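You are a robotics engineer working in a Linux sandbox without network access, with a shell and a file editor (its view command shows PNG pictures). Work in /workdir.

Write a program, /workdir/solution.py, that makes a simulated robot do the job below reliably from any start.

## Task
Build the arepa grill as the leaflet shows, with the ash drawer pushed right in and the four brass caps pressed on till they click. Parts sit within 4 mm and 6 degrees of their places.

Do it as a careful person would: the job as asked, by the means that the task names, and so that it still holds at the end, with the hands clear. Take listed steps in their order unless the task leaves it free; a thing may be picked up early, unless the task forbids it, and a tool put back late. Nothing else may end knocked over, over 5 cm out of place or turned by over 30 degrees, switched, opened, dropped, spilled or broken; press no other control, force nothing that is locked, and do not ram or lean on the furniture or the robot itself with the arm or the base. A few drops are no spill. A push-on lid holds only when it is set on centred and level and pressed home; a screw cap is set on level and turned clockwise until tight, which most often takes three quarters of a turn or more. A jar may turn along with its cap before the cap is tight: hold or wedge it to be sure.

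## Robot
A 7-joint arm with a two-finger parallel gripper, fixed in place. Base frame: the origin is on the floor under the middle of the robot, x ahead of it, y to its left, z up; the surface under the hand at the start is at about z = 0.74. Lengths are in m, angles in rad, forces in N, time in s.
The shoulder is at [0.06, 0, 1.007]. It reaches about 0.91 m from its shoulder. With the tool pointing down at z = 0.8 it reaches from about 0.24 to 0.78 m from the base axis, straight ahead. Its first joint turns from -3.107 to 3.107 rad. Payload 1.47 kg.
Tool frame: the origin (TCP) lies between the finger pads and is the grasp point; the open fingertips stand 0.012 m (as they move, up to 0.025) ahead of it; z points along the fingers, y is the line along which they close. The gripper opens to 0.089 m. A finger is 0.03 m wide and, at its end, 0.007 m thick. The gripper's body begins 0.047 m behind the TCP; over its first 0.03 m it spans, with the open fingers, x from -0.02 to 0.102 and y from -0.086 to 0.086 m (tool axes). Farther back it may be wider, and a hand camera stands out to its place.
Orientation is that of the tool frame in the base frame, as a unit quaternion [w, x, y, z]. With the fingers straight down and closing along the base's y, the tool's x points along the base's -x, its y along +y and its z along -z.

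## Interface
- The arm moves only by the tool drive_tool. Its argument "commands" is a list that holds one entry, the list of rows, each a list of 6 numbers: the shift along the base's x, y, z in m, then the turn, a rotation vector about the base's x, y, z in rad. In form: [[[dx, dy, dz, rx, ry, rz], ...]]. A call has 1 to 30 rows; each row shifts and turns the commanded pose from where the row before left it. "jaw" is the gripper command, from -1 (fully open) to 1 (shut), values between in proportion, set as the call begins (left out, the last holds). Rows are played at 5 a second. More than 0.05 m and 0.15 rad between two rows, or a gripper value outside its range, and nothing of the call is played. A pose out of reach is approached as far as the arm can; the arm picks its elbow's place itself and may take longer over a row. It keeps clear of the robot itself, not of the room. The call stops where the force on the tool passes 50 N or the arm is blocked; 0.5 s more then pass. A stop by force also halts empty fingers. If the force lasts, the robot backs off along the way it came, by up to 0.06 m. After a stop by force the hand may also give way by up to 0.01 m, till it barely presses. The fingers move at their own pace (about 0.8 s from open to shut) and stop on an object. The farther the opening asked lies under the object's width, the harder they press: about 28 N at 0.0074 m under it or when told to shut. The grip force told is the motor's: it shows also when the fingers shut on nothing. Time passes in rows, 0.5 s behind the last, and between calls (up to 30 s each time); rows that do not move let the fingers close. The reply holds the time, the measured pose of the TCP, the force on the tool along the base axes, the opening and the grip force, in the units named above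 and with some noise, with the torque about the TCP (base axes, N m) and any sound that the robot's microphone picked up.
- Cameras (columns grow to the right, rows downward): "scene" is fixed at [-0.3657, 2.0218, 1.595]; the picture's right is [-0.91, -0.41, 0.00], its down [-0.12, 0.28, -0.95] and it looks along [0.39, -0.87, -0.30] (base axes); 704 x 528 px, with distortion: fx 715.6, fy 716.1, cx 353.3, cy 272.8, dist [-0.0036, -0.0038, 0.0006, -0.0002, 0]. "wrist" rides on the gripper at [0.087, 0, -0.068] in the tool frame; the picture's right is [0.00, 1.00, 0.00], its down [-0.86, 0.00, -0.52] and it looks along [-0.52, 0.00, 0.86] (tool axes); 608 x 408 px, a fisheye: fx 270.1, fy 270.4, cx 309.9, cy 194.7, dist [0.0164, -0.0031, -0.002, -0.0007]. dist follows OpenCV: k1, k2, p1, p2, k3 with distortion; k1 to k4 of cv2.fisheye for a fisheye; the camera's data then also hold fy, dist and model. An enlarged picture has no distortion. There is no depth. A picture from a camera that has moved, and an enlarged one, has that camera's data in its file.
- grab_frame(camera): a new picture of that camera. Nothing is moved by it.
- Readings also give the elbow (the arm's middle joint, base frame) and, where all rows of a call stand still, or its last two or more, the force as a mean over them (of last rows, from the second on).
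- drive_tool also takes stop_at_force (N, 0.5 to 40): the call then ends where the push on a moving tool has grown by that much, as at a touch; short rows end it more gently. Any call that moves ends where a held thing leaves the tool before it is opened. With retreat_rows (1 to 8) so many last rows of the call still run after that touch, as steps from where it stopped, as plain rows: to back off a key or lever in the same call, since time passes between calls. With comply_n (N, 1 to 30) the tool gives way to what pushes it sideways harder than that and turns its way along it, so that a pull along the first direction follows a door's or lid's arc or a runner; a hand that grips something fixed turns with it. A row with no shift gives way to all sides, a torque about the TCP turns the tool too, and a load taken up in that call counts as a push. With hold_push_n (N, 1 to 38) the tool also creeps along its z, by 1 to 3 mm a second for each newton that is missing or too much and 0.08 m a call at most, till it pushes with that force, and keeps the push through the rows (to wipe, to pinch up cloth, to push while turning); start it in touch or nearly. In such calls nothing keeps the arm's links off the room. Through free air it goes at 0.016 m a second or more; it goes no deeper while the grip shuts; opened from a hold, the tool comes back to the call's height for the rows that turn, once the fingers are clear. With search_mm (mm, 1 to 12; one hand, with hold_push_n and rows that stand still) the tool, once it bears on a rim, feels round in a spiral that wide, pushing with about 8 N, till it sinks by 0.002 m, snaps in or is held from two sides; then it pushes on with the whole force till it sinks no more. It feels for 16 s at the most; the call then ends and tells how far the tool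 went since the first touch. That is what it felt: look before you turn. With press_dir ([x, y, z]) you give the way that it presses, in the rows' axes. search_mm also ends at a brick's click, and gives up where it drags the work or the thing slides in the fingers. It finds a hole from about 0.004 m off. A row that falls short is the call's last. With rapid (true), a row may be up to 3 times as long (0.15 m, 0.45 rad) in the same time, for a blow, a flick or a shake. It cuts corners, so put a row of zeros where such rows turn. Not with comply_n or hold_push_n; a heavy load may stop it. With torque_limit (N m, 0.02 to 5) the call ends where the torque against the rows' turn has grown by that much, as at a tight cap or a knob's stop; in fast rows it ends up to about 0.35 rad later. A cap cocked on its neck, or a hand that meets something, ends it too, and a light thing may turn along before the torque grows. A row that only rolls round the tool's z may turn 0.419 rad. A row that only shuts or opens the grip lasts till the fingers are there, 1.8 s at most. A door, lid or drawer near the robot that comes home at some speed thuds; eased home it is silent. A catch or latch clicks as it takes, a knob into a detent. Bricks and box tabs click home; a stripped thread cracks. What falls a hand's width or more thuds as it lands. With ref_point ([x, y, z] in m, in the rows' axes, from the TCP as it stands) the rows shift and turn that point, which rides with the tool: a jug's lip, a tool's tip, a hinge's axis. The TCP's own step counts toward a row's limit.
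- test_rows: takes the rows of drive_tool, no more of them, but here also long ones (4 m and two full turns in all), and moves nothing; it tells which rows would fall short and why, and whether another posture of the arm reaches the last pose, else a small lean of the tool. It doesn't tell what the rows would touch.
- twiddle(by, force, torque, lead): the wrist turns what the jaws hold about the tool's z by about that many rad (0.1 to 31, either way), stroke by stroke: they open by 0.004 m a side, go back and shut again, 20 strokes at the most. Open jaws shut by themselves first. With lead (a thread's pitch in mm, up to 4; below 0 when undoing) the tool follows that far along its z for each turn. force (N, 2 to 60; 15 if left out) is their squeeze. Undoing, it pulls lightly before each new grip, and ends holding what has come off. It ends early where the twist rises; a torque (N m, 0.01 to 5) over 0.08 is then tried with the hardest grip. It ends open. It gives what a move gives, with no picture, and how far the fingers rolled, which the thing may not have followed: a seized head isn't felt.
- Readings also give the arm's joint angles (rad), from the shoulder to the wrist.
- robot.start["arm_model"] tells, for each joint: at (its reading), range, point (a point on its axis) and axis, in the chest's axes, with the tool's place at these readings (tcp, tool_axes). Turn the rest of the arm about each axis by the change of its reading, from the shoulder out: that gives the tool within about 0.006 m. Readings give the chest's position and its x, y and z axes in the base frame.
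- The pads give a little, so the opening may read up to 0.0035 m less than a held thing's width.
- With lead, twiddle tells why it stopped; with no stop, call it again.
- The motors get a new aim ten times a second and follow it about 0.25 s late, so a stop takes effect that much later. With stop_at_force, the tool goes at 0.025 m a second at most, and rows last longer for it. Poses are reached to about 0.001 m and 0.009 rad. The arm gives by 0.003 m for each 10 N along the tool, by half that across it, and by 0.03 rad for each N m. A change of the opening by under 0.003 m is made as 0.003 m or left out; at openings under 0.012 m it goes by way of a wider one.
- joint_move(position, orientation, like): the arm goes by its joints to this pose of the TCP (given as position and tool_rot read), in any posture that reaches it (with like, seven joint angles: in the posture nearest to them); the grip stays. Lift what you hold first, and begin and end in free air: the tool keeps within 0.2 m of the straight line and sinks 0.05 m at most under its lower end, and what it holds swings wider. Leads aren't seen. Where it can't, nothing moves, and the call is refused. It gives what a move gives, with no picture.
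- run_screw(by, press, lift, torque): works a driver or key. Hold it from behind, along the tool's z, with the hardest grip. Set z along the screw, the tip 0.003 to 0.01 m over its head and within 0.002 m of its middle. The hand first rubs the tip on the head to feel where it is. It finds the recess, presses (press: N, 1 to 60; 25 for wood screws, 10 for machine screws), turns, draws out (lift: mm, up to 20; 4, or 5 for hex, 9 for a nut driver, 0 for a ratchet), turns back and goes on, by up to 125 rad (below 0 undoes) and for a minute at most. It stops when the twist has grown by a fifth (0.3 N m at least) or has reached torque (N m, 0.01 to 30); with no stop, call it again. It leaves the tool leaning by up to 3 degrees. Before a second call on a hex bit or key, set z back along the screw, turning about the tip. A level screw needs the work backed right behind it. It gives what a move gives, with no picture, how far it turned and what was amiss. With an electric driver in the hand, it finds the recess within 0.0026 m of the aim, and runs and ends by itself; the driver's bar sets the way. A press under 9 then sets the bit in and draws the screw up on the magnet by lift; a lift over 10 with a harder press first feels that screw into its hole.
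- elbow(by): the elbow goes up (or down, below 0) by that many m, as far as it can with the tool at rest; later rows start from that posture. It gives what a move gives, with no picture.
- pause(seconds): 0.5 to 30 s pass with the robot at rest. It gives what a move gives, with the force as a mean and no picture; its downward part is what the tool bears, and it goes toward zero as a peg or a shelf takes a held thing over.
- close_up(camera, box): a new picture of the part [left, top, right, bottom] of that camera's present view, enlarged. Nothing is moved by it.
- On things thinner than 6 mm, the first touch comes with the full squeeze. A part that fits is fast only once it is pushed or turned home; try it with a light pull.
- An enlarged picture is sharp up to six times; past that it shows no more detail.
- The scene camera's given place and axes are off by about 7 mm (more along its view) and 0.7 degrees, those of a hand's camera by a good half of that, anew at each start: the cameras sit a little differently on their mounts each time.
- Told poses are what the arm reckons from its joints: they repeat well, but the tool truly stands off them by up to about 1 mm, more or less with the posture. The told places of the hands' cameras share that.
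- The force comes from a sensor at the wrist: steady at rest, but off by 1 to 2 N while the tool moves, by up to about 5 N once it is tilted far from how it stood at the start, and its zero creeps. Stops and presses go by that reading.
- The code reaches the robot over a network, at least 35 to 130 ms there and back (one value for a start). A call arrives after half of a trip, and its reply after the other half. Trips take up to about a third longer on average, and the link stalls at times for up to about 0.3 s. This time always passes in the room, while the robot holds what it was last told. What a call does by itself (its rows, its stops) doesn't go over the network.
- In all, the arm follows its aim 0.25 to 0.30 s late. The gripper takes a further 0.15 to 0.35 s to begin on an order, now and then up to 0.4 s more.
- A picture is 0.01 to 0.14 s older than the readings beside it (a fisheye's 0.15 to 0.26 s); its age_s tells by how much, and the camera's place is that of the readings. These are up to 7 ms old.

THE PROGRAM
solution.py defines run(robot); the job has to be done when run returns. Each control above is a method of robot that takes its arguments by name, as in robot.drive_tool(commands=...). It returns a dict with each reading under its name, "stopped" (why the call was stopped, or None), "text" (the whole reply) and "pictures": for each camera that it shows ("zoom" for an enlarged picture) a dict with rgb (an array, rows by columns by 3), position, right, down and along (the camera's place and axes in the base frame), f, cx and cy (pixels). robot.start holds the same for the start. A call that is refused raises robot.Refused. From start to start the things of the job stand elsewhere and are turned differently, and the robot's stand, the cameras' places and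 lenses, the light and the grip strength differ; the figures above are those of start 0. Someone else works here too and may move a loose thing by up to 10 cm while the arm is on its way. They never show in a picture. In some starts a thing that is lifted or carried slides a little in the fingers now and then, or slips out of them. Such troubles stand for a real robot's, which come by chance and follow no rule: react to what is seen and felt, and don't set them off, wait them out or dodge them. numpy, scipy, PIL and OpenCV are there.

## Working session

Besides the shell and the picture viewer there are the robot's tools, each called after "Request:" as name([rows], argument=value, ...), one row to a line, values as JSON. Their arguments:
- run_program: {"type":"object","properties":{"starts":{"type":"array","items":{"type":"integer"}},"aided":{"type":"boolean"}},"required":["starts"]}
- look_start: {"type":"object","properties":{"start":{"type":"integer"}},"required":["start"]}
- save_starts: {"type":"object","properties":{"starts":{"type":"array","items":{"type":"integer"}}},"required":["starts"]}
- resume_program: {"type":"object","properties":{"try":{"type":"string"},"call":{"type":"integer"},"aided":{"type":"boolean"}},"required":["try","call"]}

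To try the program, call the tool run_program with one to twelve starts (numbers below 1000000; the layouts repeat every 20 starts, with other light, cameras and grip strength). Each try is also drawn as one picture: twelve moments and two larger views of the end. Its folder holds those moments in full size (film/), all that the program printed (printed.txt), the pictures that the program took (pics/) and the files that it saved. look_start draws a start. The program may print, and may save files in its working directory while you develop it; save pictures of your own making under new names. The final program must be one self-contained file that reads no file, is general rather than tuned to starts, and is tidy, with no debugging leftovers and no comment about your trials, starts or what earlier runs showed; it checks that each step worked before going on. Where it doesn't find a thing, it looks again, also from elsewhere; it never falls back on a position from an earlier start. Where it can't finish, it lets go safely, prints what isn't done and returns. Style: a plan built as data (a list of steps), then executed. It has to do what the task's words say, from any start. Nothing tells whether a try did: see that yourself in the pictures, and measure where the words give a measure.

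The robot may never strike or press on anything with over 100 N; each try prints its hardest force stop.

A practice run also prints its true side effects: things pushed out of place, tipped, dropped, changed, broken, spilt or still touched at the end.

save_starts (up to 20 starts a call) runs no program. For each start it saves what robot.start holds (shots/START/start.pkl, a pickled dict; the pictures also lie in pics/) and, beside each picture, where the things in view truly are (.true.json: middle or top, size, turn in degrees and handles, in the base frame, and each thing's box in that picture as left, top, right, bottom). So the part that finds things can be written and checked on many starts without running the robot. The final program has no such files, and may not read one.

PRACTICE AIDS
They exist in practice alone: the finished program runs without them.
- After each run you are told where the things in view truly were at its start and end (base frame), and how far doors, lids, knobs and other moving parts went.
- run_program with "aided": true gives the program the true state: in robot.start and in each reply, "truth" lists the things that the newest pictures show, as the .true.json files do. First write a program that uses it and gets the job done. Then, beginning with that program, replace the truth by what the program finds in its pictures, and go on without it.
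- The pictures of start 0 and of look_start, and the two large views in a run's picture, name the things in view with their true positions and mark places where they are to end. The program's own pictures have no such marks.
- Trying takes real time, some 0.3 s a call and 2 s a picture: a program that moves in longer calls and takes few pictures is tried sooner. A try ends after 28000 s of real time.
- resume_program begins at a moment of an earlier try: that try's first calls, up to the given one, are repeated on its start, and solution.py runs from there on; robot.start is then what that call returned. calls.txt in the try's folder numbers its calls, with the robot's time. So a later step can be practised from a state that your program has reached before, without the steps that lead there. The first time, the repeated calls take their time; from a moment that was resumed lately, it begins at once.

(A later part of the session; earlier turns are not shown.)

```bash
cd /workdir && cat src/50_job.py
```

```text
# -------------------------------------------------------------------------------------- the job

BENCH_HEIGHT = 0.74
CRUISE = 0.165
SEEN, PLAINLY_SEEN = 0.45, 0.72
DRAWER_PUSH = grips((0, -93.3, 5), [-90], 0, 0, (-18,))[0].pose


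def spreads(*rows):
    """Expected shifts (millimetres) and turns (degrees) of a thing: the usual ones, then wider ones."""
    return np.array(rows) * np.repeat([MM, DEG], 3)


FROM_ABOVE = spreads([7, 7, 0, 0, 0, 3.5], [16, 16, 0, 0, 0, 8])
UNDERFOOT = spreads([2.5, 2.5, 0, 0, 0, 1.2], [8, 8, 0, 0, 0, 4])
LYING = spreads([4, 4, 1, 0, 0, 2], [12, 12, 1, 0, 0, 6])
STANDING = spreads([3, 3, 0.7, 1.2, 0.7, 1.5], [5, 5, 3, 3, 2, 3])
CRADLED = spreads([0.8, 1.5, 0.3, 0, 0, 0.3], [2, 3, 1, 0.5, 0, 1])
IN_HAND = spreads([1.2, 0.7, 1, 0.7, 0.6, 0.7], [4, 0.7, 4, 1, 3, 1], [9, 0.7, 9, 1, 9, 1])
AT_REST = {"post": STANDING, "side panel": STANDING, "end panel": STANDING, "bar": CRADLED,
           "drawer": LYING, "grate": LYING, "cap": LYING * [1, 1, 1, 0, 0, 0]}


class Builder:
    """Carries out the steps of the plan."""

    def __init__(self, robot):
        self.arm, self.scene = Arm(robot), Scene(BENCH_HEIGHT)
        self.base = self.held = self.held_by = self.taken_from = self.seat = None
        self.fitted = []

    # ------------------------------------------------------------------------------ getting about

    def raised(self, tool, clearance=CRUISE):
        """The pose, lifted till the hand is so far above the bench."""
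        lowest = apply(tool, hand_points(round(self.arm.opening, 3))[0])[:, 2].min()
        return pulled_in(shift(z=max(self.scene.height + clearance - lowest, 0)) @ tool)

    def crossing(self, goal):
        """Poses that lead from above the tool to above a goal. The empty hand goes over the whole kit; a
        part is carried no higher than the things on its way demand."""
        arm, scene, held = self.arm, self.scene, self.held
        rows = arm.rows_through([goal], 0.6 if held else 0.9)
        poses = np.array([pulled_in(pose) for pose in itertools.accumulate(rows, stepped, initial=arm.aim)])
        points, floor = hand_points(round(arm.opening, 3))[0], cv2.dilate(scene.relief(without=[held]), disc(20 * MM)) + 20 * MM
        if held:
            points = np.vstack([points, apply(held.local, held.shape.skin(8 * MM))])
        else:
            floor = np.maximum(floor, CRUISE)
        lacking = np.array([(scene.height + values_at(floor, way) - way[:, 2]).max() for way in (apply(p, points) for p in poses)])
        lacking[[0, -1]] = np.maximum(lacking[[0, -1]], 0)
        least = poses[:, 2, 3] + lacking
        arch = np.minimum(np.maximum.accumulate(least), np.maximum.accumulate(least[::-1])[::-1])
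        count = np.arange(len(arch))
        poses[:, 2, 3] = (arch - 25 * MM * np.maximum(np.abs(count - count[:, None]) - 1, 0)).max(axis=1)
        return [pulled_in(pose) for pose in poses]

    def travel(self, goal, opening=None):
        """Rises, crosses the bench, and comes down to a pose."""
        arm = self.arm
        if self.held:
            opening = None
        elif arm.twisted:
            self.unfold()
        arm.lift_elbow()
        if opening is not None and abs(opening - arm.opening) > 2 * MM:
            arm.move(self.raised(arm.aim))
        arm.move(*self.crossing(goal), goal, pace=0.9 if self.held else 1.0, opening=opening)

    def unfold(self):
        """Rises well clear of the bench, and gives the arm its plainest posture."""
        arm, out = self.arm, bearing(self.arm.pose)
        arm.move(self.raised(arm.aim), self.raised(arm.aim, 0.3))
        arm.unfold(hand(apply(flat(*SHOULDER[:2], self.scene.height, out), [0.44, 0, 0.33]), out))

    def vantage(self, pose, height):
        """A pose from which the camera looks down on a place; the more steeply, the farther out it is."""
        out = bearing(pose)
        lean = np.interp(np.linalg.norm(pose[:2, 3] - SHOULDER[:2]), [0.33, 0.5], [0, CAMERA_SLANT])
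        spot = apply(flat(*pose[:2, 3], self.scene.height, out), [-0.02 - 0.09 * lean, 0, height])
        return self.raised(hand(spot, out, lean))

    def three_sides(self, pose):
        """Poses from which the camera looks down on a place from three sides."""
        out = pose[:2, 3] - SHOULDER[:2]
        middle = flat(*SHOULDER[:2] + unit(out) * np.clip(np.linalg.norm(out), 0.3, 0.72), 0, bearing(pose))
        offsets = (0, 0.1), (0.12 * np.sign(0.48 - np.linalg.norm(out)), 0), (0, -0.1)
        return [self.vantage(middle @ shift(*offset), 0.24) for offset in offsets]

    def standpoint(self, part, tool):
        """Where to look at a part from, with the fingers drawn back to this pose: a panel is hard to judge edge-on."""
        sides = [shift(z=12 * MM) @ tool @ shift(y=y) for y in (-40 * MM, 40 * MM)]
        return min(sides, key=lambda side: abs(stretch(side) - 0.4)) if "panel" in part.name else tool

    # ------------------------------------------------------------------------------------ looking

    def sight(self, thing, view, choices, pivot=None):
        """Fits a thing, with all that it carries, to a view; tells how surely it is there, if at all."""
        shape, others = self.scene.group_shape(thing), self.scene.solids(without=self.scene.group(thing))
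        best = Fit(thing.pose, 0.0, 0)
        for spread in choices:
            if best.support < PLAINLY_SEEN or thing is self.held:
                found = fit(shape, thing.pose, [view], spread, others, pivot)
                best = found if found.support > best.support + 0.07 else best
        if best.support > SEEN:
            thing.pose = best.pose
            return best.support
        return 0.0

    def close_up(self, thing, margin=8):
        return self.arm.look_at(np.vstack([other.corners() for other in self.scene.group(thing)]), margin)

    def glance(self, thing, turns=(0,)):
        """Whether a thing lies on the bench about where it was, after one of the turns, as seen from here."""
        view, last, found = self.close_up(thing, 14), thing.pose, []
        for angle in turns:
            thing.pose = flat(*last[:2, 3], self.scene.height, yaw_of(last) + angle * DEG)
            found.append((self.sight(thing, view, FROM_ABOVE), thing.pose))
        support, thing.pose = max(found, key=lambda pair: pair[0])
        return support > 0

    def inspect(self, thing, turns=(0,)):
        """The same, as seen from right above it."""
        self.travel(self.vantage(thing.pose, 0.26 if thing is self.base and self.fitted else 0.22), FULL_OPENING)
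        return self.glance(thing, turns)

    def scan(self):
        """Views of the whole bench from above."""
        stations = [hand((0.52, y, self.scene.height + 0.37), 0, CAMERA_SLANT) for y in np.linspace(0.44, -0.44, 5)]
        views = []
        for station in stations if self.arm.pose[1, 3] > 0 else stations[::-1]:
            self.travel(station, FULL_OPENING)
            views.append(self.arm.look())
        return views

    def locate(self, thing, turns=(0,)):
        """Finds a thing on the bench: where it was, else round about, else anywhere."""
        if self.inspect(thing, turns):
            return
        last, others = thing.pose, self.scene.solids(without=self.scene.group(thing))
        for look_round in (lambda: [self.arm.look()], self.scan):
            bench = Bench(look_round(), self.scene.height)
            found = bench.caps(others) if thing.name == "cap" else bench.find(thing.name, self.scene.group_shape(thing), others)
            for thing.pose in sorted(found[:4], key=lambda pose: apart(pose, last)[0] > 0.15)[:3]:
                if self.inspect(thing, LOOKALIKES.get(thing.name, [0])):
                    return
        thing.pose = last
        raise Trouble(f"the {thing.name} was not found")

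    def look_round_base(self):
        """Makes sure of where the base is, and of the loose parts near it."""
        if self.held:
            self.put_down(self.taken_from)
        self.locate(self.base)
        near = [part for part in self.scene.named("grate", "cap", "drawer")
                if part.carrier is None and apart(part.pose, self.base.pose)[0] < 0.3]
        for part in [part for part in near if not self.glance(part)]:
            self.locate(part)

    def calibrate(self):
        """Learns how the camera sits on the hand, and, by touch, how high the bench is."""
        arm, base, views = self.arm, self.base, []
        out = bearing(base.pose)
        for yaw, lean in ((-90 * DEG, 0), (0, 0), (90 * DEG, 0), (0, CAMERA_SLANT)):
            spot = apply(flat(*base.pose[:3, 3], out + yaw), [-0.02 - 0.04 * lean, 0, 0.22 - 0.05 * lean])
            self.travel(pulled_in(hand(spot, out + yaw, lean)), FULL_OPENING)
            views.append(self.close_up(base, 14))
        _, base.pose, support = fit_mount(views, base.shape, base.pose)
        if support < SEEN:
            raise Trouble("the base is not where it was")
        touch = hand(apply(base.pose, [0, 0, PLATE_TOP * MM + fingertip(0)]), out)
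        self.travel(shift(z=15 * MM) @ touch, 0.0)
        untouched = arm.feel(shift(z=-7 * MM) @ touch, 4, stride=1.5 * MM)
        error = arm.pose[2, 3] - touch[2, 3]
        arm.move(shift(z=40 * MM) @ touch)
        if untouched or abs(error) > 6 * MM:
            raise Trouble("the base was not felt where it was seen")
        self.scene.height += error
        arm.mount_error, base.pose, _ = fit_mount(views, base.shape, shift(z=error) @ base.pose)

    def survey(self):
        """Finds all the parts, and what else is on the bench."""
        scene = self.scene = Scene(self.scene.height)

        def add(name):
            for pose in bench.find(name, loaded_shape(name, PACKED.get(name, ())), scene.solids()):
                thing = Thing(name, pose)
                scene.things += [thing, *(Thing(part, pose @ place, thing) for part, place in PACKED.get(name, ()))]
                return thing
            raise Trouble(f"the {name} was not found")

        views = self.scan()
        bench = Bench(views, scene.height)
        self.base = add("base")
        self.calibrate()
        for view in views:
            view.pose = view.told @ self.arm.mount_error
        bench = Bench(views, scene.height)
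        found = [add(name) for name in ("rack", "grate", "drawer", "holder")]
        caps = bench.caps(scene.solids())[:4]
        if len(caps) < 4:
            raise Trouble("not all the caps were found")
        scene.things += [Thing("cap", pose) for pose in caps]
        top, clutter = bench.top_and_clutter(scene.solids())
        scene.to_edge, scene.to_clutter = distance_from(~top), distance_from(clutter)
        for thing in *found, self.base:
            self.locate(thing, LOOKALIKES.get(thing.name, [0]))

    # ------------------------------------------------------------------------ taking and leaving

    def reach_in(self, tool):
        """Brings the open fingers from just behind a pose to it."""
        self.arm.settle(tool @ BACK_OFF)
        if not self.arm.feel(tool, 8):
            self.arm.move(tool @ BACK_OFF, pace=0.4)
            raise Trouble("the fingers met something")

    def pinch(self, grip):
        self.arm.grip(0)
        if not 0.4 * grip.width < self.arm.opening or abs(self.arm.opening - grip.width) > 4 * MM:
            self.open_and_leave(grip)
            raise Trouble("the fingers did not close on the part")

    def open_and_leave(self, grip):
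        self.arm.grip(min(max(grip.opening, self.arm.opening + 4 * MM), FULL_OPENING))
        self.arm.move(pulled_in(self.arm.aim @ BACK_OFF), pace=0.4)

    def take(self, part, grip):
        arm, carrier = self.arm, part.carrier
        self.travel(self.standpoint(part, part.pose @ grip.pose @ BACK_OFF), grip.opening)
        if not self.sight(part, self.close_up(part), AT_REST[part.name]):
            self.locate(part.carrier or part)
            raise Trouble(f"the {part.name} was not where it had been")
        self.reach_in(part.pose @ grip.pose)
        self.pinch(grip)
        self.held, self.held_by, self.taken_from = part, grip, part.pose
        part.carrier, part.local, arm.sounds = arm, inv(grip.pose), ""
        if not arm.feel(shift(z=KINDS[part.name].lift) @ arm.aim, 30):
            if not self.lost_hold:
                arm.feel(self.holding(self.taken_from), 10)
                self.let_go(carrier)
            raise Trouble(f"the {part.name} did not come free")

    def let_go(self, carrier=None):
        self.held.hand_over(carrier)
        self.held = None
        self.open_and_leave(self.held_by)

    @property
    def lost_hold(self):
        return self.held is not None and self.arm.opening < 0.4 * self.held_by.width

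    def holding(self, pose):
        """The tool's pose that gives the held part this pose."""
        return pose @ inv(self.held.local)

    def check_hold(self, view):
        if not self.sight(self.held, view, IN_HAND, pivot=inv(self.held.local)):
            raise Trouble(f"the {self.held.name} is not seen in the fingers")

    def put_down(self, spot):
        """Lays the held part on the bench."""
        part = self.held
        self.travel(self.holding(shift(z=30 * MM) @ spot))
        self.arm.feel(self.holding(shift(z=-4 * MM) @ spot), 4)
        self.let_go()
        part.pose = spot

    def set_aside(self, part, kept_free, suits=lambda spot: True):
        """Moves a loose part to a free spot that suits."""
        for spot in free_spots(self.scene, part, kept_free)[:400]:
            choice = suits(spot) and choose_grip(self.scene, part, CARRYING_GRIPS[part.name], [spot])
            if choice:
                self.take(part, choice[0])
                self.put_down(spot)
                self.locate(part)
                return
        raise Trouble(f"there is no place for the {part.name}")

    # ----------------------------------------------------------------------------------- the base

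    def clear_way(self, route):
        """Moves loose parts out of the way of the base, of the drawer, and of the hand."""
        swept, beside = working_area(route)
        for part in self.scene.named("grate", "cap"):
            if part.carrier is None and (self.scene.cover([part]) & (swept | beside if part.name == "cap" else swept)).any():
                self.set_aside(part, swept | beside)

    def drag(self, sense, leg):
        """Draws the base along a leg of its route, as far as one grip allows."""
        arm, base, scene = self.arm, self.base, self.scene
        others, way = scene.solids(without=scene.group(base)), unit(leg[-1][:3, 3] - leg[0][:3, 3])

        def merit(grip):
            tools = [pose @ grip.pose for pose in leg]
            free = list(itertools.takewhile(lambda tool: usable(scene, grip, tool, others, 0), tools))
            lever = 0 if sense else np.cross(way, tools[0][:3, 3] - leg[0][:3, 3])[2]
            return len(free) - 20 * abs(lever) - 0.1 * max(abs(wrist_roll(tool)) for tool in tools), grip, free

        options = [merit(grip) for grip in rib_grips(sense) if usable(scene, grip, base.pose @ grip.entry, scene.solids(), 0)]
        _, grip, tools = max(options, key=lambda option: option[0], default=(0, None, []))
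        if len(tools) < 3:
            raise Trouble("the base cannot be gripped")
        self.travel(base.pose @ grip.entry @ BACK_OFF, grip.opening)
        if not self.sight(base, self.close_up(base), UNDERFOOT):
            return
        self.reach_in(base.pose @ grip.entry)
        if not sense:
            self.pinch(grip)
            tools.append(shift(*3 * MM * unit(tools[-1][:3, 3] - tools[-3][:3, 3])) @ tools[-1])
        try:
            pressed = [shift(z=-2 * MM * abs(sense)) @ tool for tool in tools]
            arm.feel(pressed[0], 35)
            for first in range(1, len(pressed), 5):
                some = pressed[first:first + 5]
                rows = [step_between(*pair) / 2 for pair in zip([arm.aim, *some], some) for _ in range(2)]
                if not arm.drive(rows, stop_at_force=35) or sense and abs(arm.torque[2]) < 0.15:
                    break
            else:
                arm.drive([STILL] * 3)
        finally:
            moved = arm.pose @ inv(grip.pose)
            base.pose = flat(*moved[:2, 3], scene.height, yaw_of(moved))
            if sense:
                arm.feel(arm.aim @ inv(grip.pose) @ grip.entry, 15)
            self.open_and_leave(grip)

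    def place_base(self):
        """Brings the base to where the arm can work all round it, and clears the drawer's lane."""
        for _ in range(8):
            self.look_round_base()
            legs = base_route(self.scene)
            self.clear_way([self.base.pose, *(pose for _, leg in legs for pose in leg)])
            if not legs:
                return
            self.drag(*legs[0])
        raise Trouble("the base could not be brought into place")

    def clear_lane(self):
        self.look_round_base()
        self.clear_way([self.base.pose])

    # ---------------------------------------------------------------------------- fitting a part

    def at(self, seat, out=0.0, height=0.0):
        """The tool's pose that holds the part so far out of, and above, its seat."""
        return self.holding(self.base.pose @ shift(y=-out, z=height) @ seat)

    def short_of(self, seat):
        """How far the held part still is from its seat, along the base's axes."""
        return (inv(self.base.pose) @ self.held.pose)[:3, 3] - seat[:3, 3]

    def line_up(self, seat, out, height):
        """Carries the held part to a pose off its seat, and sights it and the grill there."""
        part, base = self.held, self.base
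        self.travel(self.at(seat, out, height))
        around = np.vstack([apply(base.pose @ seat, part.shape.corners), part.corners()])
        view = self.arm.look_at(np.vstack([around + side for side in box(25, 25, 0) * MM]))
        self.check_hold(view)
        if not self.sight(base, view, UNDERFOOT, pivot=shift(*seat[:3, 3])):
            self.locate(base)
            raise Trouble("the base is not where it was")

    def lower_in(self, seat):
        """Lowers the held part into its seat, and lets go once it is felt to be there."""
        arm, mouth = self.arm, KINDS[self.held.name].mouth
        self.line_up(seat, 0, mouth + 20 * MM)
        arm.settle(self.at(seat, height=mouth + 10 * MM))
        arm.feel(self.at(seat, height=-6 * MM), 10, stride=4 * MM)
        short = self.short_of(seat)[2]
        if short > KINDS[self.held.name].play:
            arm.feel(shift(z=mouth + 20 * MM - short) @ arm.aim, 30)
            raise Trouble(f"the {self.held.name} did not go down")
        self.let_go(self.base)

    def slide_in(self, seat):
        """Sets the drawer down before the grill, and runs it in between the rails."""
        arm = self.arm
        self.line_up(seat, 60 * MM, CRUISE)
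        for out, height in (DRAWER_RUN + 10 * MM, CRUISE), (DRAWER_RUN + 10 * MM, 30 * MM):
            arm.lift_elbow()
            arm.move(self.at(seat, out, height), pace=0.7)
        arm.settle(self.at(seat, DRAWER_RUN, 15 * MM))
        arm.feel(self.at(seat, DRAWER_RUN, 1 * MM), 4)
        arm.feel(self.at(seat, 6 * MM, 1 * MM), 10)
        if -self.short_of(seat)[1] > KINDS["drawer"].play:
            arm.feel(self.at(seat, DRAWER_RUN + 10 * MM, 2 * MM), 30)
            raise Trouble("the drawer did not go in")
        self.let_go(self.base)

    def push(self, contact, way, run, force, done):
        """Pushes with shut fingers, from so far before the pose where they should meet resistance, deeper and
        deeper till done holds for how far before it they are; tells whether it came to that."""
        arm, start = self.arm, shift(*-run * way) @ contact
        arm.move(start @ BACK_OFF, opening=0.0, pace=0.5)
        arm.move(start, pace=0.4)
        for depth in 10 * MM, 20 * MM, 32 * MM:
            arm.feel(shift(*depth * way) @ contact, force, stride=2 * MM)
            home = done((contact[:3, 3] - arm.pose[:3, 3]) @ way)
            if home:
                break
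        arm.move(start, start @ BACK_OFF, pace=0.4)
        return home

    def push_drawer(self):
        drawer, way = self.fitted[-1], self.base.pose[:3, 1]
        if not self.push(self.base.pose @ self.seat @ DRAWER_PUSH, way, 30 * MM, 10, lambda short: short < 2 * MM):
            raise Trouble("the drawer did not go right in")
        drawer.local = self.seat
        self.check_place(drawer, 4 * MM)

    def press_cap(self):
        contact = hand(apply(self.base.pose @ self.seat, [0, 0, CAP_TOP * MM + fingertip(0)]), heading(self.arm.aim))
        if not self.push(contact, np.array([0, 0, -1.0]), 12 * MM, 40, lambda short: "snap" in self.arm.sounds):
            raise Trouble("the cap did not click")

    def fetch(self, name, seat):
        """Takes the nearest spare part of that name with a grip that also serves at its seat."""
        scene, kind = self.scene, KINDS[name]
        part = min((part for part in scene.named(name) if part not in self.fitted),
                   key=lambda part: (part.carrier is not self.base, np.linalg.norm(part.pose[:2, 3] - SHOULDER[:2])))
        goals = [self.base.pose @ seat @ turn(z=angle * DEG) for angle in kind.turns]
        if not choose_grip(scene, part, kind.grips, goals) and part.carrier is None:
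            self.set_aside(part, working_area([self.base.pose])[1],
                           lambda spot: choose_grip(scene, part, kind.grips, goals, spot))
        choice = choose_grip(scene, part, kind.grips, goals)
        if not choice:
            raise Trouble(f"there is no grip for the {name}")
        self.seat = inv(self.base.pose) @ choice[1]
        self.take(part, choice[0])

    def check_place(self, part, allowance):
        """Checks by sight that a part sits in its seat."""
        if self.arm.opening < self.held_by.width:
            self.arm.grip(self.held_by.opening)
        self.arm.settle(self.standpoint(part, self.arm.aim))
        seen = self.sight(part, self.close_up(part), AT_REST[part.name])
        distance, angle = apart(part.local, self.seat)
        if not seen or distance > allowance or angle > 5 * DEG:
            raise Trouble(f"the {part.name} is not seen in its place")

    def mount(self, name, seat, way):
        """Fits a part in the given way."""
        if not self.held:
            self.fetch(name, seat)
        part = self.held
        way(self, self.seat)
        if name != "drawer":
            part.local = self.seat
            self.check_place(part, 4 * MM)
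            part.local = self.seat
        self.fitted.append(part)

    def withdraw(self):
        self.inspect(self.base)

    def attempt(self, step):
        """Carries out a step, and tries again after trouble; tells whether it was done."""
        for _ in range(4):
            try:
                if self.lost_hold:
                    self.find_fallen()
                    return False
                step.action(self, *step.arguments)
                return True
            except (Trouble, self.arm.robot.Refused) as trouble:
                print(f"{step.title}: {trouble}")
        return False


Step = namedtuple("Step", "title action arguments", defaults=[()])
POST_FOOT = SOCKET_TOP - TENON
CORNERS = [(x, y) for y in (SOCKET_Y, -SOCKET_Y) for x in (-SOCKET_X, SOCKET_X)]


def mounting(name, places, way, *finish):
    """The steps that fit a part in each of the places, and finish each with the (title, action) pairs."""
    return [step for number, place in enumerate(places, 1)
            for step in (Step(f"{name} {number} of {len(places)}", Builder.mount, (name, part_pose(*place), way)),
                         *(Step(f"{title} {name} {number}", action) for title, action in finish))]


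PLAN = [
    Step("unfolding the arm", Builder.unfold),
    Step("finding the parts", Builder.survey),
    Step("base", Builder.place_base),
    *mounting("post", [(x, y, POST_FOOT) for x, y in CORNERS], Builder.lower_in),
    *mounting("side panel", [(0, y, SOCKET_TOP) for y in (SOCKET_Y, -SOCKET_Y)], Builder.lower_in),
    *mounting("end panel", [(x, 0, SOCKET_TOP, 90) for x in (-SOCKET_X, SOCKET_X)], Builder.lower_in),
    Step("clearing the drawer's lane", Builder.clear_lane),
    *mounting("drawer", [(0, STOP_Y - 2.5 - DRAWER_BACK, PLATE_TOP)], Builder.slide_in, ("pushing in", Builder.push_drawer)),
    *mounting("grate", [(0, 0, SOCKET_TOP + LEDGE_TOP)], Builder.lower_in),
    *mounting("bar", [(x, 0, SOCKET_TOP + NOTCH_FLOOR + 5) for x in NOTCHES], Builder.lower_in),
    *mounting("cap", [(x, y, POST_FOOT + POST_TOP) for x, y in CORNERS], Builder.lower_in, ("pressing on", Builder.press_cap)),
    Step("withdrawing", Builder.withdraw),
]


def run(robot):
    builder = Builder(robot)
    for number, step in enumerate(PLAN):
        if not builder.attempt(step):
            print("Not done:", ", ".join(step.title for step in PLAN[number:]))
            return
```

```bash
cd /workdir && cat src/10_geom.py src/20_models.py src/40_arm.py
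```

```text
"""Builds the arepa grill.

The hand camera surveys the bench, and solid models of the kit's parts are fitted to the edges in
its pictures. The steps of the leaflet are listed in PLAN; each is carried out, checked by sight or
by feel, and tried again where the check fails. Poses are 4 x 4 matrices, lengths are in metres,
except in the parts' models, which are written in millimetres.
"""
import itertools
from collections import namedtuple
from functools import lru_cache

import cv2
import numpy as np
from scipy import ndimage, optimize, sparse
from scipy.sparse import csgraph
from scipy.spatial import ConvexHull, cKDTree
from scipy.spatial.transform import Rotation

MM = 0.001
DEG = np.pi / 180


# ---------------------------------------------------------------------------------------- poses

def shift(x=0.0, y=0.0, z=0.0):
    pose = np.eye(4)
    pose[:3, 3] = x, y, z
    return pose


def turn(x=0.0, y=0.0, z=0.0):
    pose = np.eye(4)
    pose[:3, :3] = cv2.Rodrigues(np.array([x, y, z], float))[0]
    return pose


def twist(six):
    return shift(*six[:3]) @ turn(*six[3:6])


def flat(x, y, z, yaw):
    return shift(x, y, z) @ turn(z=yaw)


def inv(pose):
    return np.linalg.inv(pose)


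def apply(pose, points):
    return np.asarray(points, float) @ pose[:3, :3].T + pose[:3, 3]


def wrap(angle, period=2 * np.pi):
    return (angle + period / 2) % period - period / 2


def yaw_of(pose):
    return np.arctan2(pose[1, 0], pose[0, 0])


def tilt_of(pose):
    return np.arccos(np.clip(pose[2, 2], -1, 1))


def unit(vectors):
    return vectors / np.maximum(np.linalg.norm(vectors, axis=-1, keepdims=True), 1e-12)


def step_between(start, end):
    """The shift and the turn, along the base's axes, that lead from one pose to another."""
    spin = Rotation.from_matrix(end[:3, :3] @ start[:3, :3].T).as_rotvec()
    return np.r_[end[:3, 3] - start[:3, 3], spin]


def stepped(pose, step):
    moved = turn(*step[3:]) @ pose
    moved[:3, 3] = pose[:3, 3] + step[:3]
    return moved


def apart(one, other):
    """The distance and the angle between two poses."""
    step = step_between(one, other)
    return np.linalg.norm(step[:3]), np.linalg.norm(step[3:])


# --------------------------------------------------------------------------------------- solids

def box(x, y, z):
    """The corners of a box; each side is a (from, to) pair or a half width."""
    spans = [(-side, side) if np.isscalar(side) else side for side in (x, y, z)]
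    return np.array(list(itertools.product(*spans)), float)


def lathe(*rings, sides=24):
    """The corners of a solid that is round about z; each ring is (radius, height)."""
    angles = np.arange(sides) * 2 * np.pi / sides
    return np.array([(r * np.cos(a), r * np.sin(a), z) for r, z in rings for a in angles])


def mirrored(solids, axes):
    for axis in axes:
        solids = solids + [s * np.where(np.arange(3) == "xyz".index(axis), -1, 1) for s in solids]
    return solids


class Shape:
    """A union of convex solids, each given by its corners in millimetres. The edges of the fillers are
    too regular or too shiny to go by in a picture; they only hide what lies behind them."""

    def __init__(self, solids, fillers=()):
        self.solids, self.traced = [solid * MM for solid in (*solids, *fillers)], len(solids)
        self.corners = np.vstack(self.solids)
        planes, edges, sides, creases, plain, self.first_plane = [], [], [], [], [], []
        first_corner = 0
        for number, solid in enumerate(self.solids):
            hull = ConvexHull(solid)
            same = np.abs(hull.equations[:, None] - hull.equations[None]).max(axis=2) < 1e-6
            kept, face = np.unique(same.argmax(axis=1), return_inverse=True)
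            for i, k in itertools.product(range(len(face)), range(3)):
                j = hull.neighbors[i, k]
                if i < j and face[i] != face[j]:
                    edges.append(first_corner + np.delete(hull.simplices[i], k))
                    sides.append((len(planes) + face[i], len(planes) + face[j]))
                    creases.append(hull.equations[i, :3] @ hull.equations[j, :3] < 0.9)
                    plain.append(number < self.traced)
            self.first_plane.append(len(planes))
            planes.extend(hull.equations[kept])
            first_corner += len(solid)
        self.planes, self.edges, self.sides, self.creases, self.plain = map(np.array, (planes, edges, sides, creases, plain))
        self.middle = (self.corners.min(axis=0) + self.corners.max(axis=0)) / 2
        self.radius = np.linalg.norm(self.corners - self.middle, axis=1).max()

    def beside(self, points, margin):
        """Which points lie within a margin of the shape's bounding box."""
        return (np.abs(points - self.middle) < np.ptp(self.corners, axis=0) / 2 + margin).all(axis=1)

    def distance(self, points):
        """About how far each point lies outside the shape; below zero inside it."""
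        heights = points @ self.planes[:, :3].T + self.planes[:, 3]
        return np.maximum.reduceat(heights, self.first_plane, axis=1).min(axis=1)

    @lru_cache(maxsize=64)
    def skin(self, spacing):
        """Points spread over the shape's surface."""
        points = []
        for solid in self.solids:
            for a, b, c in solid[ConvexHull(solid).simplices]:
                n = int(max(np.linalg.norm([b - a, c - b, a - c], axis=1)) / spacing) + 1
                points += [(i * a + j * b + (n - i - j) * c) / n for i in range(n + 1) for j in range(n + 1 - i)]
        points = np.array(points)
        return points[np.unique(np.floor(points / spacing), axis=0, return_index=True)[1]]

    def cast(self, eye, rays):
        """How far each unit ray from the eye runs to the shape, and the normal that it meets."""
        depth, normal = np.full(len(rays), np.inf), np.zeros((len(rays), 3))
        near = np.flatnonzero(np.linalg.norm(np.cross(rays, self.middle - eye), axis=1) < self.radius)
        if len(near):
            slope = rays[near] @ self.planes[:, :3].T
            slope[np.abs(slope) < 1e-12] = 1e-12
            run = -(self.planes[:, :3] @ eye + self.planes[:, 3]) / slope
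            inward = np.where(slope < 0, run, -np.inf)
            enter = np.maximum.reduceat(inward, self.first_plane, axis=1)
            leave = np.minimum.reduceat(np.where(slope > 0, run, np.inf), self.first_plane, axis=1)
            depth[near] = np.where((enter < leave) & (enter > 0), enter, np.inf).min(axis=1)
            normal[near] = self.planes[(inward == depth[near, None]).argmax(axis=1), :3]
        return depth, normal

    def edge_samples(self, eye, spacing, fillers):
        """Places along the outlines and creases that face the eye: edge numbers and fractions."""
        facing = (self.planes[:, :3] @ eye + self.planes[:, 3] > 0)[self.sides]
        chosen = np.flatnonzero(((facing[:, 0] != facing[:, 1]) | (facing.all(axis=1) & self.creases)) & (self.plain | fillers))
        ends = self.corners[self.edges[chosen]]
        counts = np.round(np.linalg.norm(ends[:, 1] - ends[:, 0], axis=1) / spacing + 0.25).astype(int)
        fractions = [(np.arange(n) + 0.5) / max(n, 1) for n in counts]
        return np.repeat(chosen, counts), np.concatenate(fractions)

# ------------------------------------------------------------------- the kit, in millimetres

SOCKET_X, SOCKET_Y, SOCKET_TOP, PLATE_TOP, STOP_Y, RAIL_X = 105, 70, 34, 12, 65.5, 79.4
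TENON, POST_TOP, PEG_TOP = 20, 115, 123
PANEL_TOP, NOTCH_FLOOR, LEDGE_TOP = 94, 84, 32
NOTCHES, CRADLES = [30 * k - 75 for k in range(6)], [28 * k - 70 for k in range(6)]
KNOB_Y, DRAWER_FRONT, DRAWER_BACK, DRAWER_RIM = -68, -45, 79, 16.9
CAP_TOP = 18
RACK_SOCKETS, POST_ROW, RACK_SLOTS = -124, (-81, -27, 27, 81), (-27.5, 26, 79.5, 129.5)


def base_solids():
    wall = np.vstack([box(11, (7, 11), (PLATE_TOP, 32.5)), box(11, (8.4, 11), (32.5, SOCKET_TOP))])
    socket = [apply(flat(SOCKET_X, SOCKET_Y, 0, k * 90 * DEG), wall) for k in range(4)]
    rail = np.vstack([box((RAIL_X - 3.6, RAIL_X + 3.6), (-70, 62), (PLATE_TOP, 20)), box((82, 83), (-87, -70), (PLATE_TOP, 20))])
    stop = box(60, (STOP_Y - 2.5, STOP_Y + 2.5), (PLATE_TOP, 22))
    return [box(124.8, 89.7, (8, PLATE_TOP)), stop, *mirrored([rail], "x"), *mirrored(socket, "xy")]


def post_solids():
    rib = np.vstack([box((2, 11), (2, 11), (TENON, 110)), box((4.2, 11), (4.2, 11), (110, POST_TOP))])
    peg = lathe((4, POST_TOP), (4, PEG_TOP - 1), (3, PEG_TOP), sides=16)
    return [*mirrored([rib], "xy"), box(4, 4, (TENON, POST_TOP)), box(6.7, 6.7, (0, TENON)), peg]


def sheet_solid(half_length, top):
    return np.vstack([box(half_length - 3, 1.5, (0, 3)), box(half_length, 1.5, (3, top))])


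def side_solids():
    feet = np.r_[-99.5, np.add.outer(NOTCHES, [-5.5, 5.5]).ravel(), 99.5].reshape(-1, 2)
    tops = np.r_[-99.5, np.add.outer(NOTCHES, [-7.2, 7.2]).ravel(), 99.5].reshape(-1, 2)
    teeth = [np.vstack([box(tuple(foot), 1.5, (NOTCH_FLOOR, 91.5)), box(tuple(top), 1.5, (91.5, PANEL_TOP))])
             for foot, top in zip(feet, tops)]
    return [sheet_solid(99.5, NOTCH_FLOOR), *teeth]


def drawer_solids():
    length, wall = (DRAWER_FRONT, DRAWER_BACK), (3, DRAWER_RIM)
    walls = [box(74.8, (DRAWER_FRONT + 0.2, DRAWER_FRONT + 2.8), wall), box(74.8, (DRAWER_BACK - 2.8, DRAWER_BACK - 0.2), wall),
             *mirrored([box((72.2, 74.8), (DRAWER_FRONT + 0.2, DRAWER_BACK - 0.2), wall)], "x")]
    knob = np.vstack([box(15 - x, 11 - y, 8.7 - z) for x, y, z in ((0, 3, 3), (3, 0, 3), (3, 3, 0), (1.2, 1.2, 1.2))])
    return [*walls, box(75, length, (0, 3)), knob + (0, KNOB_Y, 10.3), box(4, (-58, DRAWER_FRONT), (7, 13))]


def grate_solids():
    frame = [*mirrored([box((99, 101.8), 56, (0, 20.5))], "x"), *mirrored([box(101.8, (53, 56), (0, 20.5))], "y")]
    return [*frame, box(5.8, 53, (37.5, 43)), *mirrored([box(5.8, (50, 53), (0, 40))], "y")]


def bar_solids():
    rod = lathe((4.2, -79.9), (5.03, -79.1), (5.03, 79.1), (4.2, 79.9))
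    collar = lathe((5, 73.3), (7.5, 75.4), (7.5, 77.2), sides=16)
    return [solid[:, [0, 2, 1]] for solid in (rod, *mirrored([collar], "z"))]


def holder_solids():
    spans = np.r_[-84, np.add.outer(CRADLES, [-5.8, 5.8]).ravel(), 84].reshape(-1, 2)
    return [box(87.5, 67.5, (0, 10)), *mirrored([box(tuple(span), (39.8, 49.6), (10, 26)) for span in spans], "y")]


def rack_fittings():
    sockets = [apply(flat(RACK_SOCKETS, y, 0, k * 90 * DEG), box(14, (8.3, 14), (10, 32.5))) for y in POST_ROW for k in range(4)]
    slots = [block + (x, 5.5, 0) for x, middle in zip(RACK_SLOTS, (45.5, 45.5, 70.5, 70.5))
             for block in mirrored([box((2, 8.5), (middle - 11, middle + 11), (10, 27))], "xy")]
    return sockets + slots


def cap_solids():
    dome = [(19.33 * np.sin(a), 19.33 * np.cos(a) - 1.33) for a in np.linspace(46.4, 6, 4) * DEG]
    return [lathe((14, 0), *dome, sides=20), lathe((4.2, -0.1), (4.2, 1), sides=8)]


SHAPES = {
    "base": Shape(base_solids()),
    "post": Shape(post_solids()),
    "side panel": Shape(side_solids()),
    "end panel": Shape([sheet_solid(64.5, PANEL_TOP), box(40, 9.3, (LEDGE_TOP - 3, LEDGE_TOP))]),
    "drawer": Shape(drawer_solids()),
    "grate": Shape(grate_solids(), [box((14 * k - 3.1, 14 * k + 3.1), 56, (0, 2.5)) for k in range(-6, 7)]),
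    "bar": Shape(bar_solids()),
    "cap": Shape(cap_solids()),
    "rack": Shape([box(154, 115, (0, 10))], rack_fittings()),
    "holder": Shape(holder_solids()),
}


def part_pose(x, y, z, yaw=0):
    return flat(x * MM, y * MM, z * MM, yaw * DEG)


# Where the parts stand in the rack and lie in the bar holder when the kit is unpacked.
PACKED = {
    "rack": [*(("post", part_pose(RACK_SOCKETS, y, 12)) for y in POST_ROW),
             *((name, part_pose(x, 6, 10, 90)) for name, x in zip(["end panel"] * 2 + ["side panel"] * 2, RACK_SLOTS))],
    "holder": [("bar", part_pose(x, 0, 25)) for x in CRADLES],
}

# The turns, in degrees, after which a thing has about the same outline.
LOOKALIKES = {"base": [0, 180], "rack": [0, 180], "holder": [0, 90]}

FINGER_REACH = ([0, 8, 31, 45, 67, 89], [24.5, 25, 25, 23.5, 19.5, 12])


def fingertip(opening):
    """How far the fingertips stand ahead of the TCP."""
    return np.interp(opening / MM, *FINGER_REACH) * MM


@lru_cache(maxsize=None)
def finger_shape(opening):
    """The fingers and the front of the gripper's body, in the tool's axes."""
    inner, tip = opening / MM / 2 - 0.3, fingertip(opening) / MM + 0.5
    pad = box(15.5, (inner, inner + 7.6), (tip - 42, tip))
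    back = box(9.5, (inner + 6, inner + 14), (tip - 50, tip - 13))
    links = np.vstack([box(16, (inner + 4, inner + 19), (tip - 54, tip - 42)), box(17, (10, 54 + 0.7 * inner), (-55, -44))])
    return Shape(mirrored([pad, back, links], "y") + [box(21, 55, (-77, -47))])


@lru_cache(maxsize=None)
def hand_points(opening):
    """Points on the surface of the hand, and how much room each one needs, in the tool's axes."""
    rear = Shape([np.vstack([box(21, 55, (-77, -47)), lathe((40, -135))]), lathe((46, -230), (40, -135)),
                  box((-58, -36), 17, (-122, -80)), box((72, 106), 15, (-94, -56))])
    points = np.vstack([finger_shape(opening).skin(4 * MM), rear.skin(8 * MM)])
    return points, np.interp(points[:, 2], [-45 * MM, -15 * MM], [5 * MM, 0])


def loaded_shape(name, load):
    """A thing's shape, with the (name, pose) parts that it carries."""
    solids, fillers = [], []
    for part, pose in [(name, np.eye(4)), *load]:
        traced = 0 if part == "bar" != name else SHAPES[part].traced
        placed = [apply(pose, solid) / MM for solid in SHAPES[part].solids]
        solids, fillers = solids + placed[:traced], fillers + placed[traced:]
    return Shape(solids, fillers)

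# ------------------------------------------------------------------------------------------ arm

FULL_OPENING = 0.0888
SHOULDER = np.array([0.06, 0.0, 1.007])
CAMERA_SLANT = 31 * DEG
STILL = np.zeros(6)


class Trouble(Exception):
    """A step did not go as it should."""


def hand(point, yaw, lean=0.0):
    """A tool pose, fingers down. The camera is on the side that yaw points to; lean swings the
    fingers toward that side."""
    return flat(*point, yaw) @ turn(x=np.pi) @ turn(y=lean)


def heading(tool):
    """The yaw of a tool pose."""
    return np.arctan2(tool[0, 1], -tool[1, 1])


def bearing(pose):
    """The direction from the shoulder to a pose, seen from above."""
    return np.arctan2(pose[1, 3], pose[0, 3] - SHOULDER[0])


def wrist_roll(tool):
    """About how far the last joint is turned in this pose."""
    return wrap(bearing(tool @ shift(z=-0.2)) - heading(tool))


def stretch(tool):
    """How far the wrist is from the shoulder in this pose."""
    axis = tool[:3, 2]
    out = tool[:3, 3] - 0.247 * axis - SHOULDER
    return np.hypot(np.linalg.norm(np.cross(out, axis)) - 0.076, out @ axis)


def within_reach(tool):
    return 0.14 < stretch(tool) < 0.638 and abs(wrist_roll(tool)) < 163 * DEG


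def pulled_in(tool):
    """The pose, shifted level toward the arm's base, or away from it, as far as the reach demands."""
    for _ in range(100):
        if 0.16 < stretch(tool) < 0.638:
            break
        tool = shift(*np.sign(0.4 - stretch(tool)) * 4 * MM * unit(tool[:2, 3] - SHOULDER[:2])) @ tool
    return tool


class Arm:
    """The robot's controls in terms of poses."""

    def __init__(self, robot):
        self.robot, self.sounds = robot, ""
        self.read(robot.start)
        self.aim = self.pose
        self.mount_error = np.eye(4)
        self.wide = View(robot.start["pictures"]["wrist"], [], self.mount_error)
        self.mount = inv(self.pose) @ self.wide.told

    def read(self, reply):
        self.pose = shift(*reply["position"])
        self.pose[:3, :3] = Rotation.from_quat(np.roll(reply["tool_rot"], -1)).as_matrix()
        self.opening = reply["grip_width"]
        self.force, self.torque = np.array(reply.get("mean force", reply["wrist_force"])), reply["wrist_torque"]
        self.twisted, self.roll = abs(reply["joint angles"][2]) > 1.3, reply["joint angles"][-1]
        self.elbow, self.stopped, self.text = np.array(reply["elbow"]), reply["stopped"], reply["text"]
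        self.sounds += reply.get("heard", "")

    def drive(self, rows, **options):
        """Plays the rows; tells whether all of them were played."""
        for first in range(0, len(rows), 30):
            some = rows[first:first + 30]
            self.read(self.robot.drive_tool(commands=[[list(map(float, row)) for row in some]], **options))
            if self.stopped or "out of reach" in self.text:
                self.aim = self.pose
                if self.stopped:
                    return False
                raise Trouble("a pose is out of reach")
            for row in some:
                self.aim = stepped(self.aim, row)
        return True

    def rows_through(self, goals, pace):
        """Rows that lead through the poses, each leg eased in and out, within the wrist's roll."""
        rows, start, roll = [], self.aim, self.roll
        for goal in goals:
            swing = wrap(heading(goal) - heading(start))
            roll += wrap(wrist_roll(goal) - wrist_roll(start) + swing) - swing
            if abs(roll) > 185 * DEG:
                swing, roll = swing + np.sign(roll) * 2 * np.pi, wrap(roll)
            rest = step_between(start, stepped(goal, np.r_[0, 0, 0, 0, 0, -swing]))
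            count = int(max(np.linalg.norm(rest[:3]) / 0.048, (abs(swing) + np.linalg.norm(rest[3:])) / 0.145) / pace) + 1
            shares = np.r_[0.5, np.ones(count - 1), 0.5] if count > 1 else np.ones(1)
            last = start
            for done in np.cumsum(shares) / shares.sum():
                here = stepped(stepped(start, rest * done), np.r_[0, 0, 0, 0, 0, swing * done])
                rows.append(step_between(last, here))
                last = here
            start = goal
        return rows

    def move(self, *goals, pace=1.0, opening=None):
        """Goes through free air and comes to rest."""
        options = {} if opening is None else {"jaw": 1 - 2 * opening / FULL_OPENING}
        if not self.drive(self.rows_through(goals, pace) + [STILL, STILL], **options):
            raise Trouble("the arm was stopped on its way")
        self.aim = self.pose

    def settle(self, goal):
        """Goes through free air to a pose near by, and corrects what is left over."""
        for _ in range(3):
            distance, angle = apart(self.pose, goal)
            if distance < 0.6 * MM and angle < 0.5 * DEG:
                break
            self.move(goal, pace=0.5)

    def feel(self, goal, force, stride=5 * MM, **options):
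        """Goes straight and slowly toward a pose till the push has grown by force; tells whether
        it got there."""
        step = step_between(self.aim, goal)
        count = int(max(np.linalg.norm(step[:3]) / stride, np.linalg.norm(step[3:]) / 0.05)) + 1
        return self.drive([step / count] * count, stop_at_force=force, **options)

    def grip(self, opening):
        self.drive([STILL], jaw=1 - 2 * opening / FULL_OPENING)

    def lift_elbow(self):
        """Brings the elbow back to the top, if it has swung out sideways."""
        out = turn(z=bearing(self.pose @ shift(z=-0.25)))
        if abs((self.elbow - SHOULDER) @ out[:3, 1]) > 0.1:
            self.read(self.robot.elbow(by=0.3))
            self.aim = self.pose

    def unfold(self, goal):
        """Goes to a pose with the elbow straight up, whatever the posture was."""
        like = [float(bearing(goal)), 0, 0, 1.5, 0, 1.5, float(wrist_roll(goal))]
        orientation = np.roll(Rotation.from_matrix(goal[:3, :3]).as_quat(), 1)
        self.read(self.robot.joint_move(position=goal[:3, 3].tolist(), orientation=orientation.tolist(), like=like))
        self.aim = self.pose

    def view(self, picture):
        return View(picture, [(finger_shape(round(self.opening, 3)), self.pose)], self.mount_error)

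    def look(self):
        """The hand camera's whole picture."""
        self.wide = self.view(self.robot.grab_frame(camera="wrist")["pictures"]["wrist"])
        self.mount = inv(self.pose) @ self.wide.told
        return self.wide

    def look_at(self, points, margin=8):
        """An enlarged picture that holds the points."""
        size = np.array(self.wide.rgb.shape[1::-1])
        pixels = self.wide.lens(apply(inv(self.pose @ self.mount @ self.mount_error), points))
        pixels = np.clip(pixels, self.wide.centre - 190, self.wide.centre + 190)
        middle = (pixels.min(axis=0) + pixels.max(axis=0)) / 2
        half = np.maximum(np.ptp(pixels, axis=0) / 2 + margin, 45)
        frame = np.r_[np.maximum(middle - half, 0), np.minimum(middle + half, size)]
        return self.view(self.robot.close_up(camera="wrist", box=[int(v) for v in frame])["pictures"]["zoom"])
```

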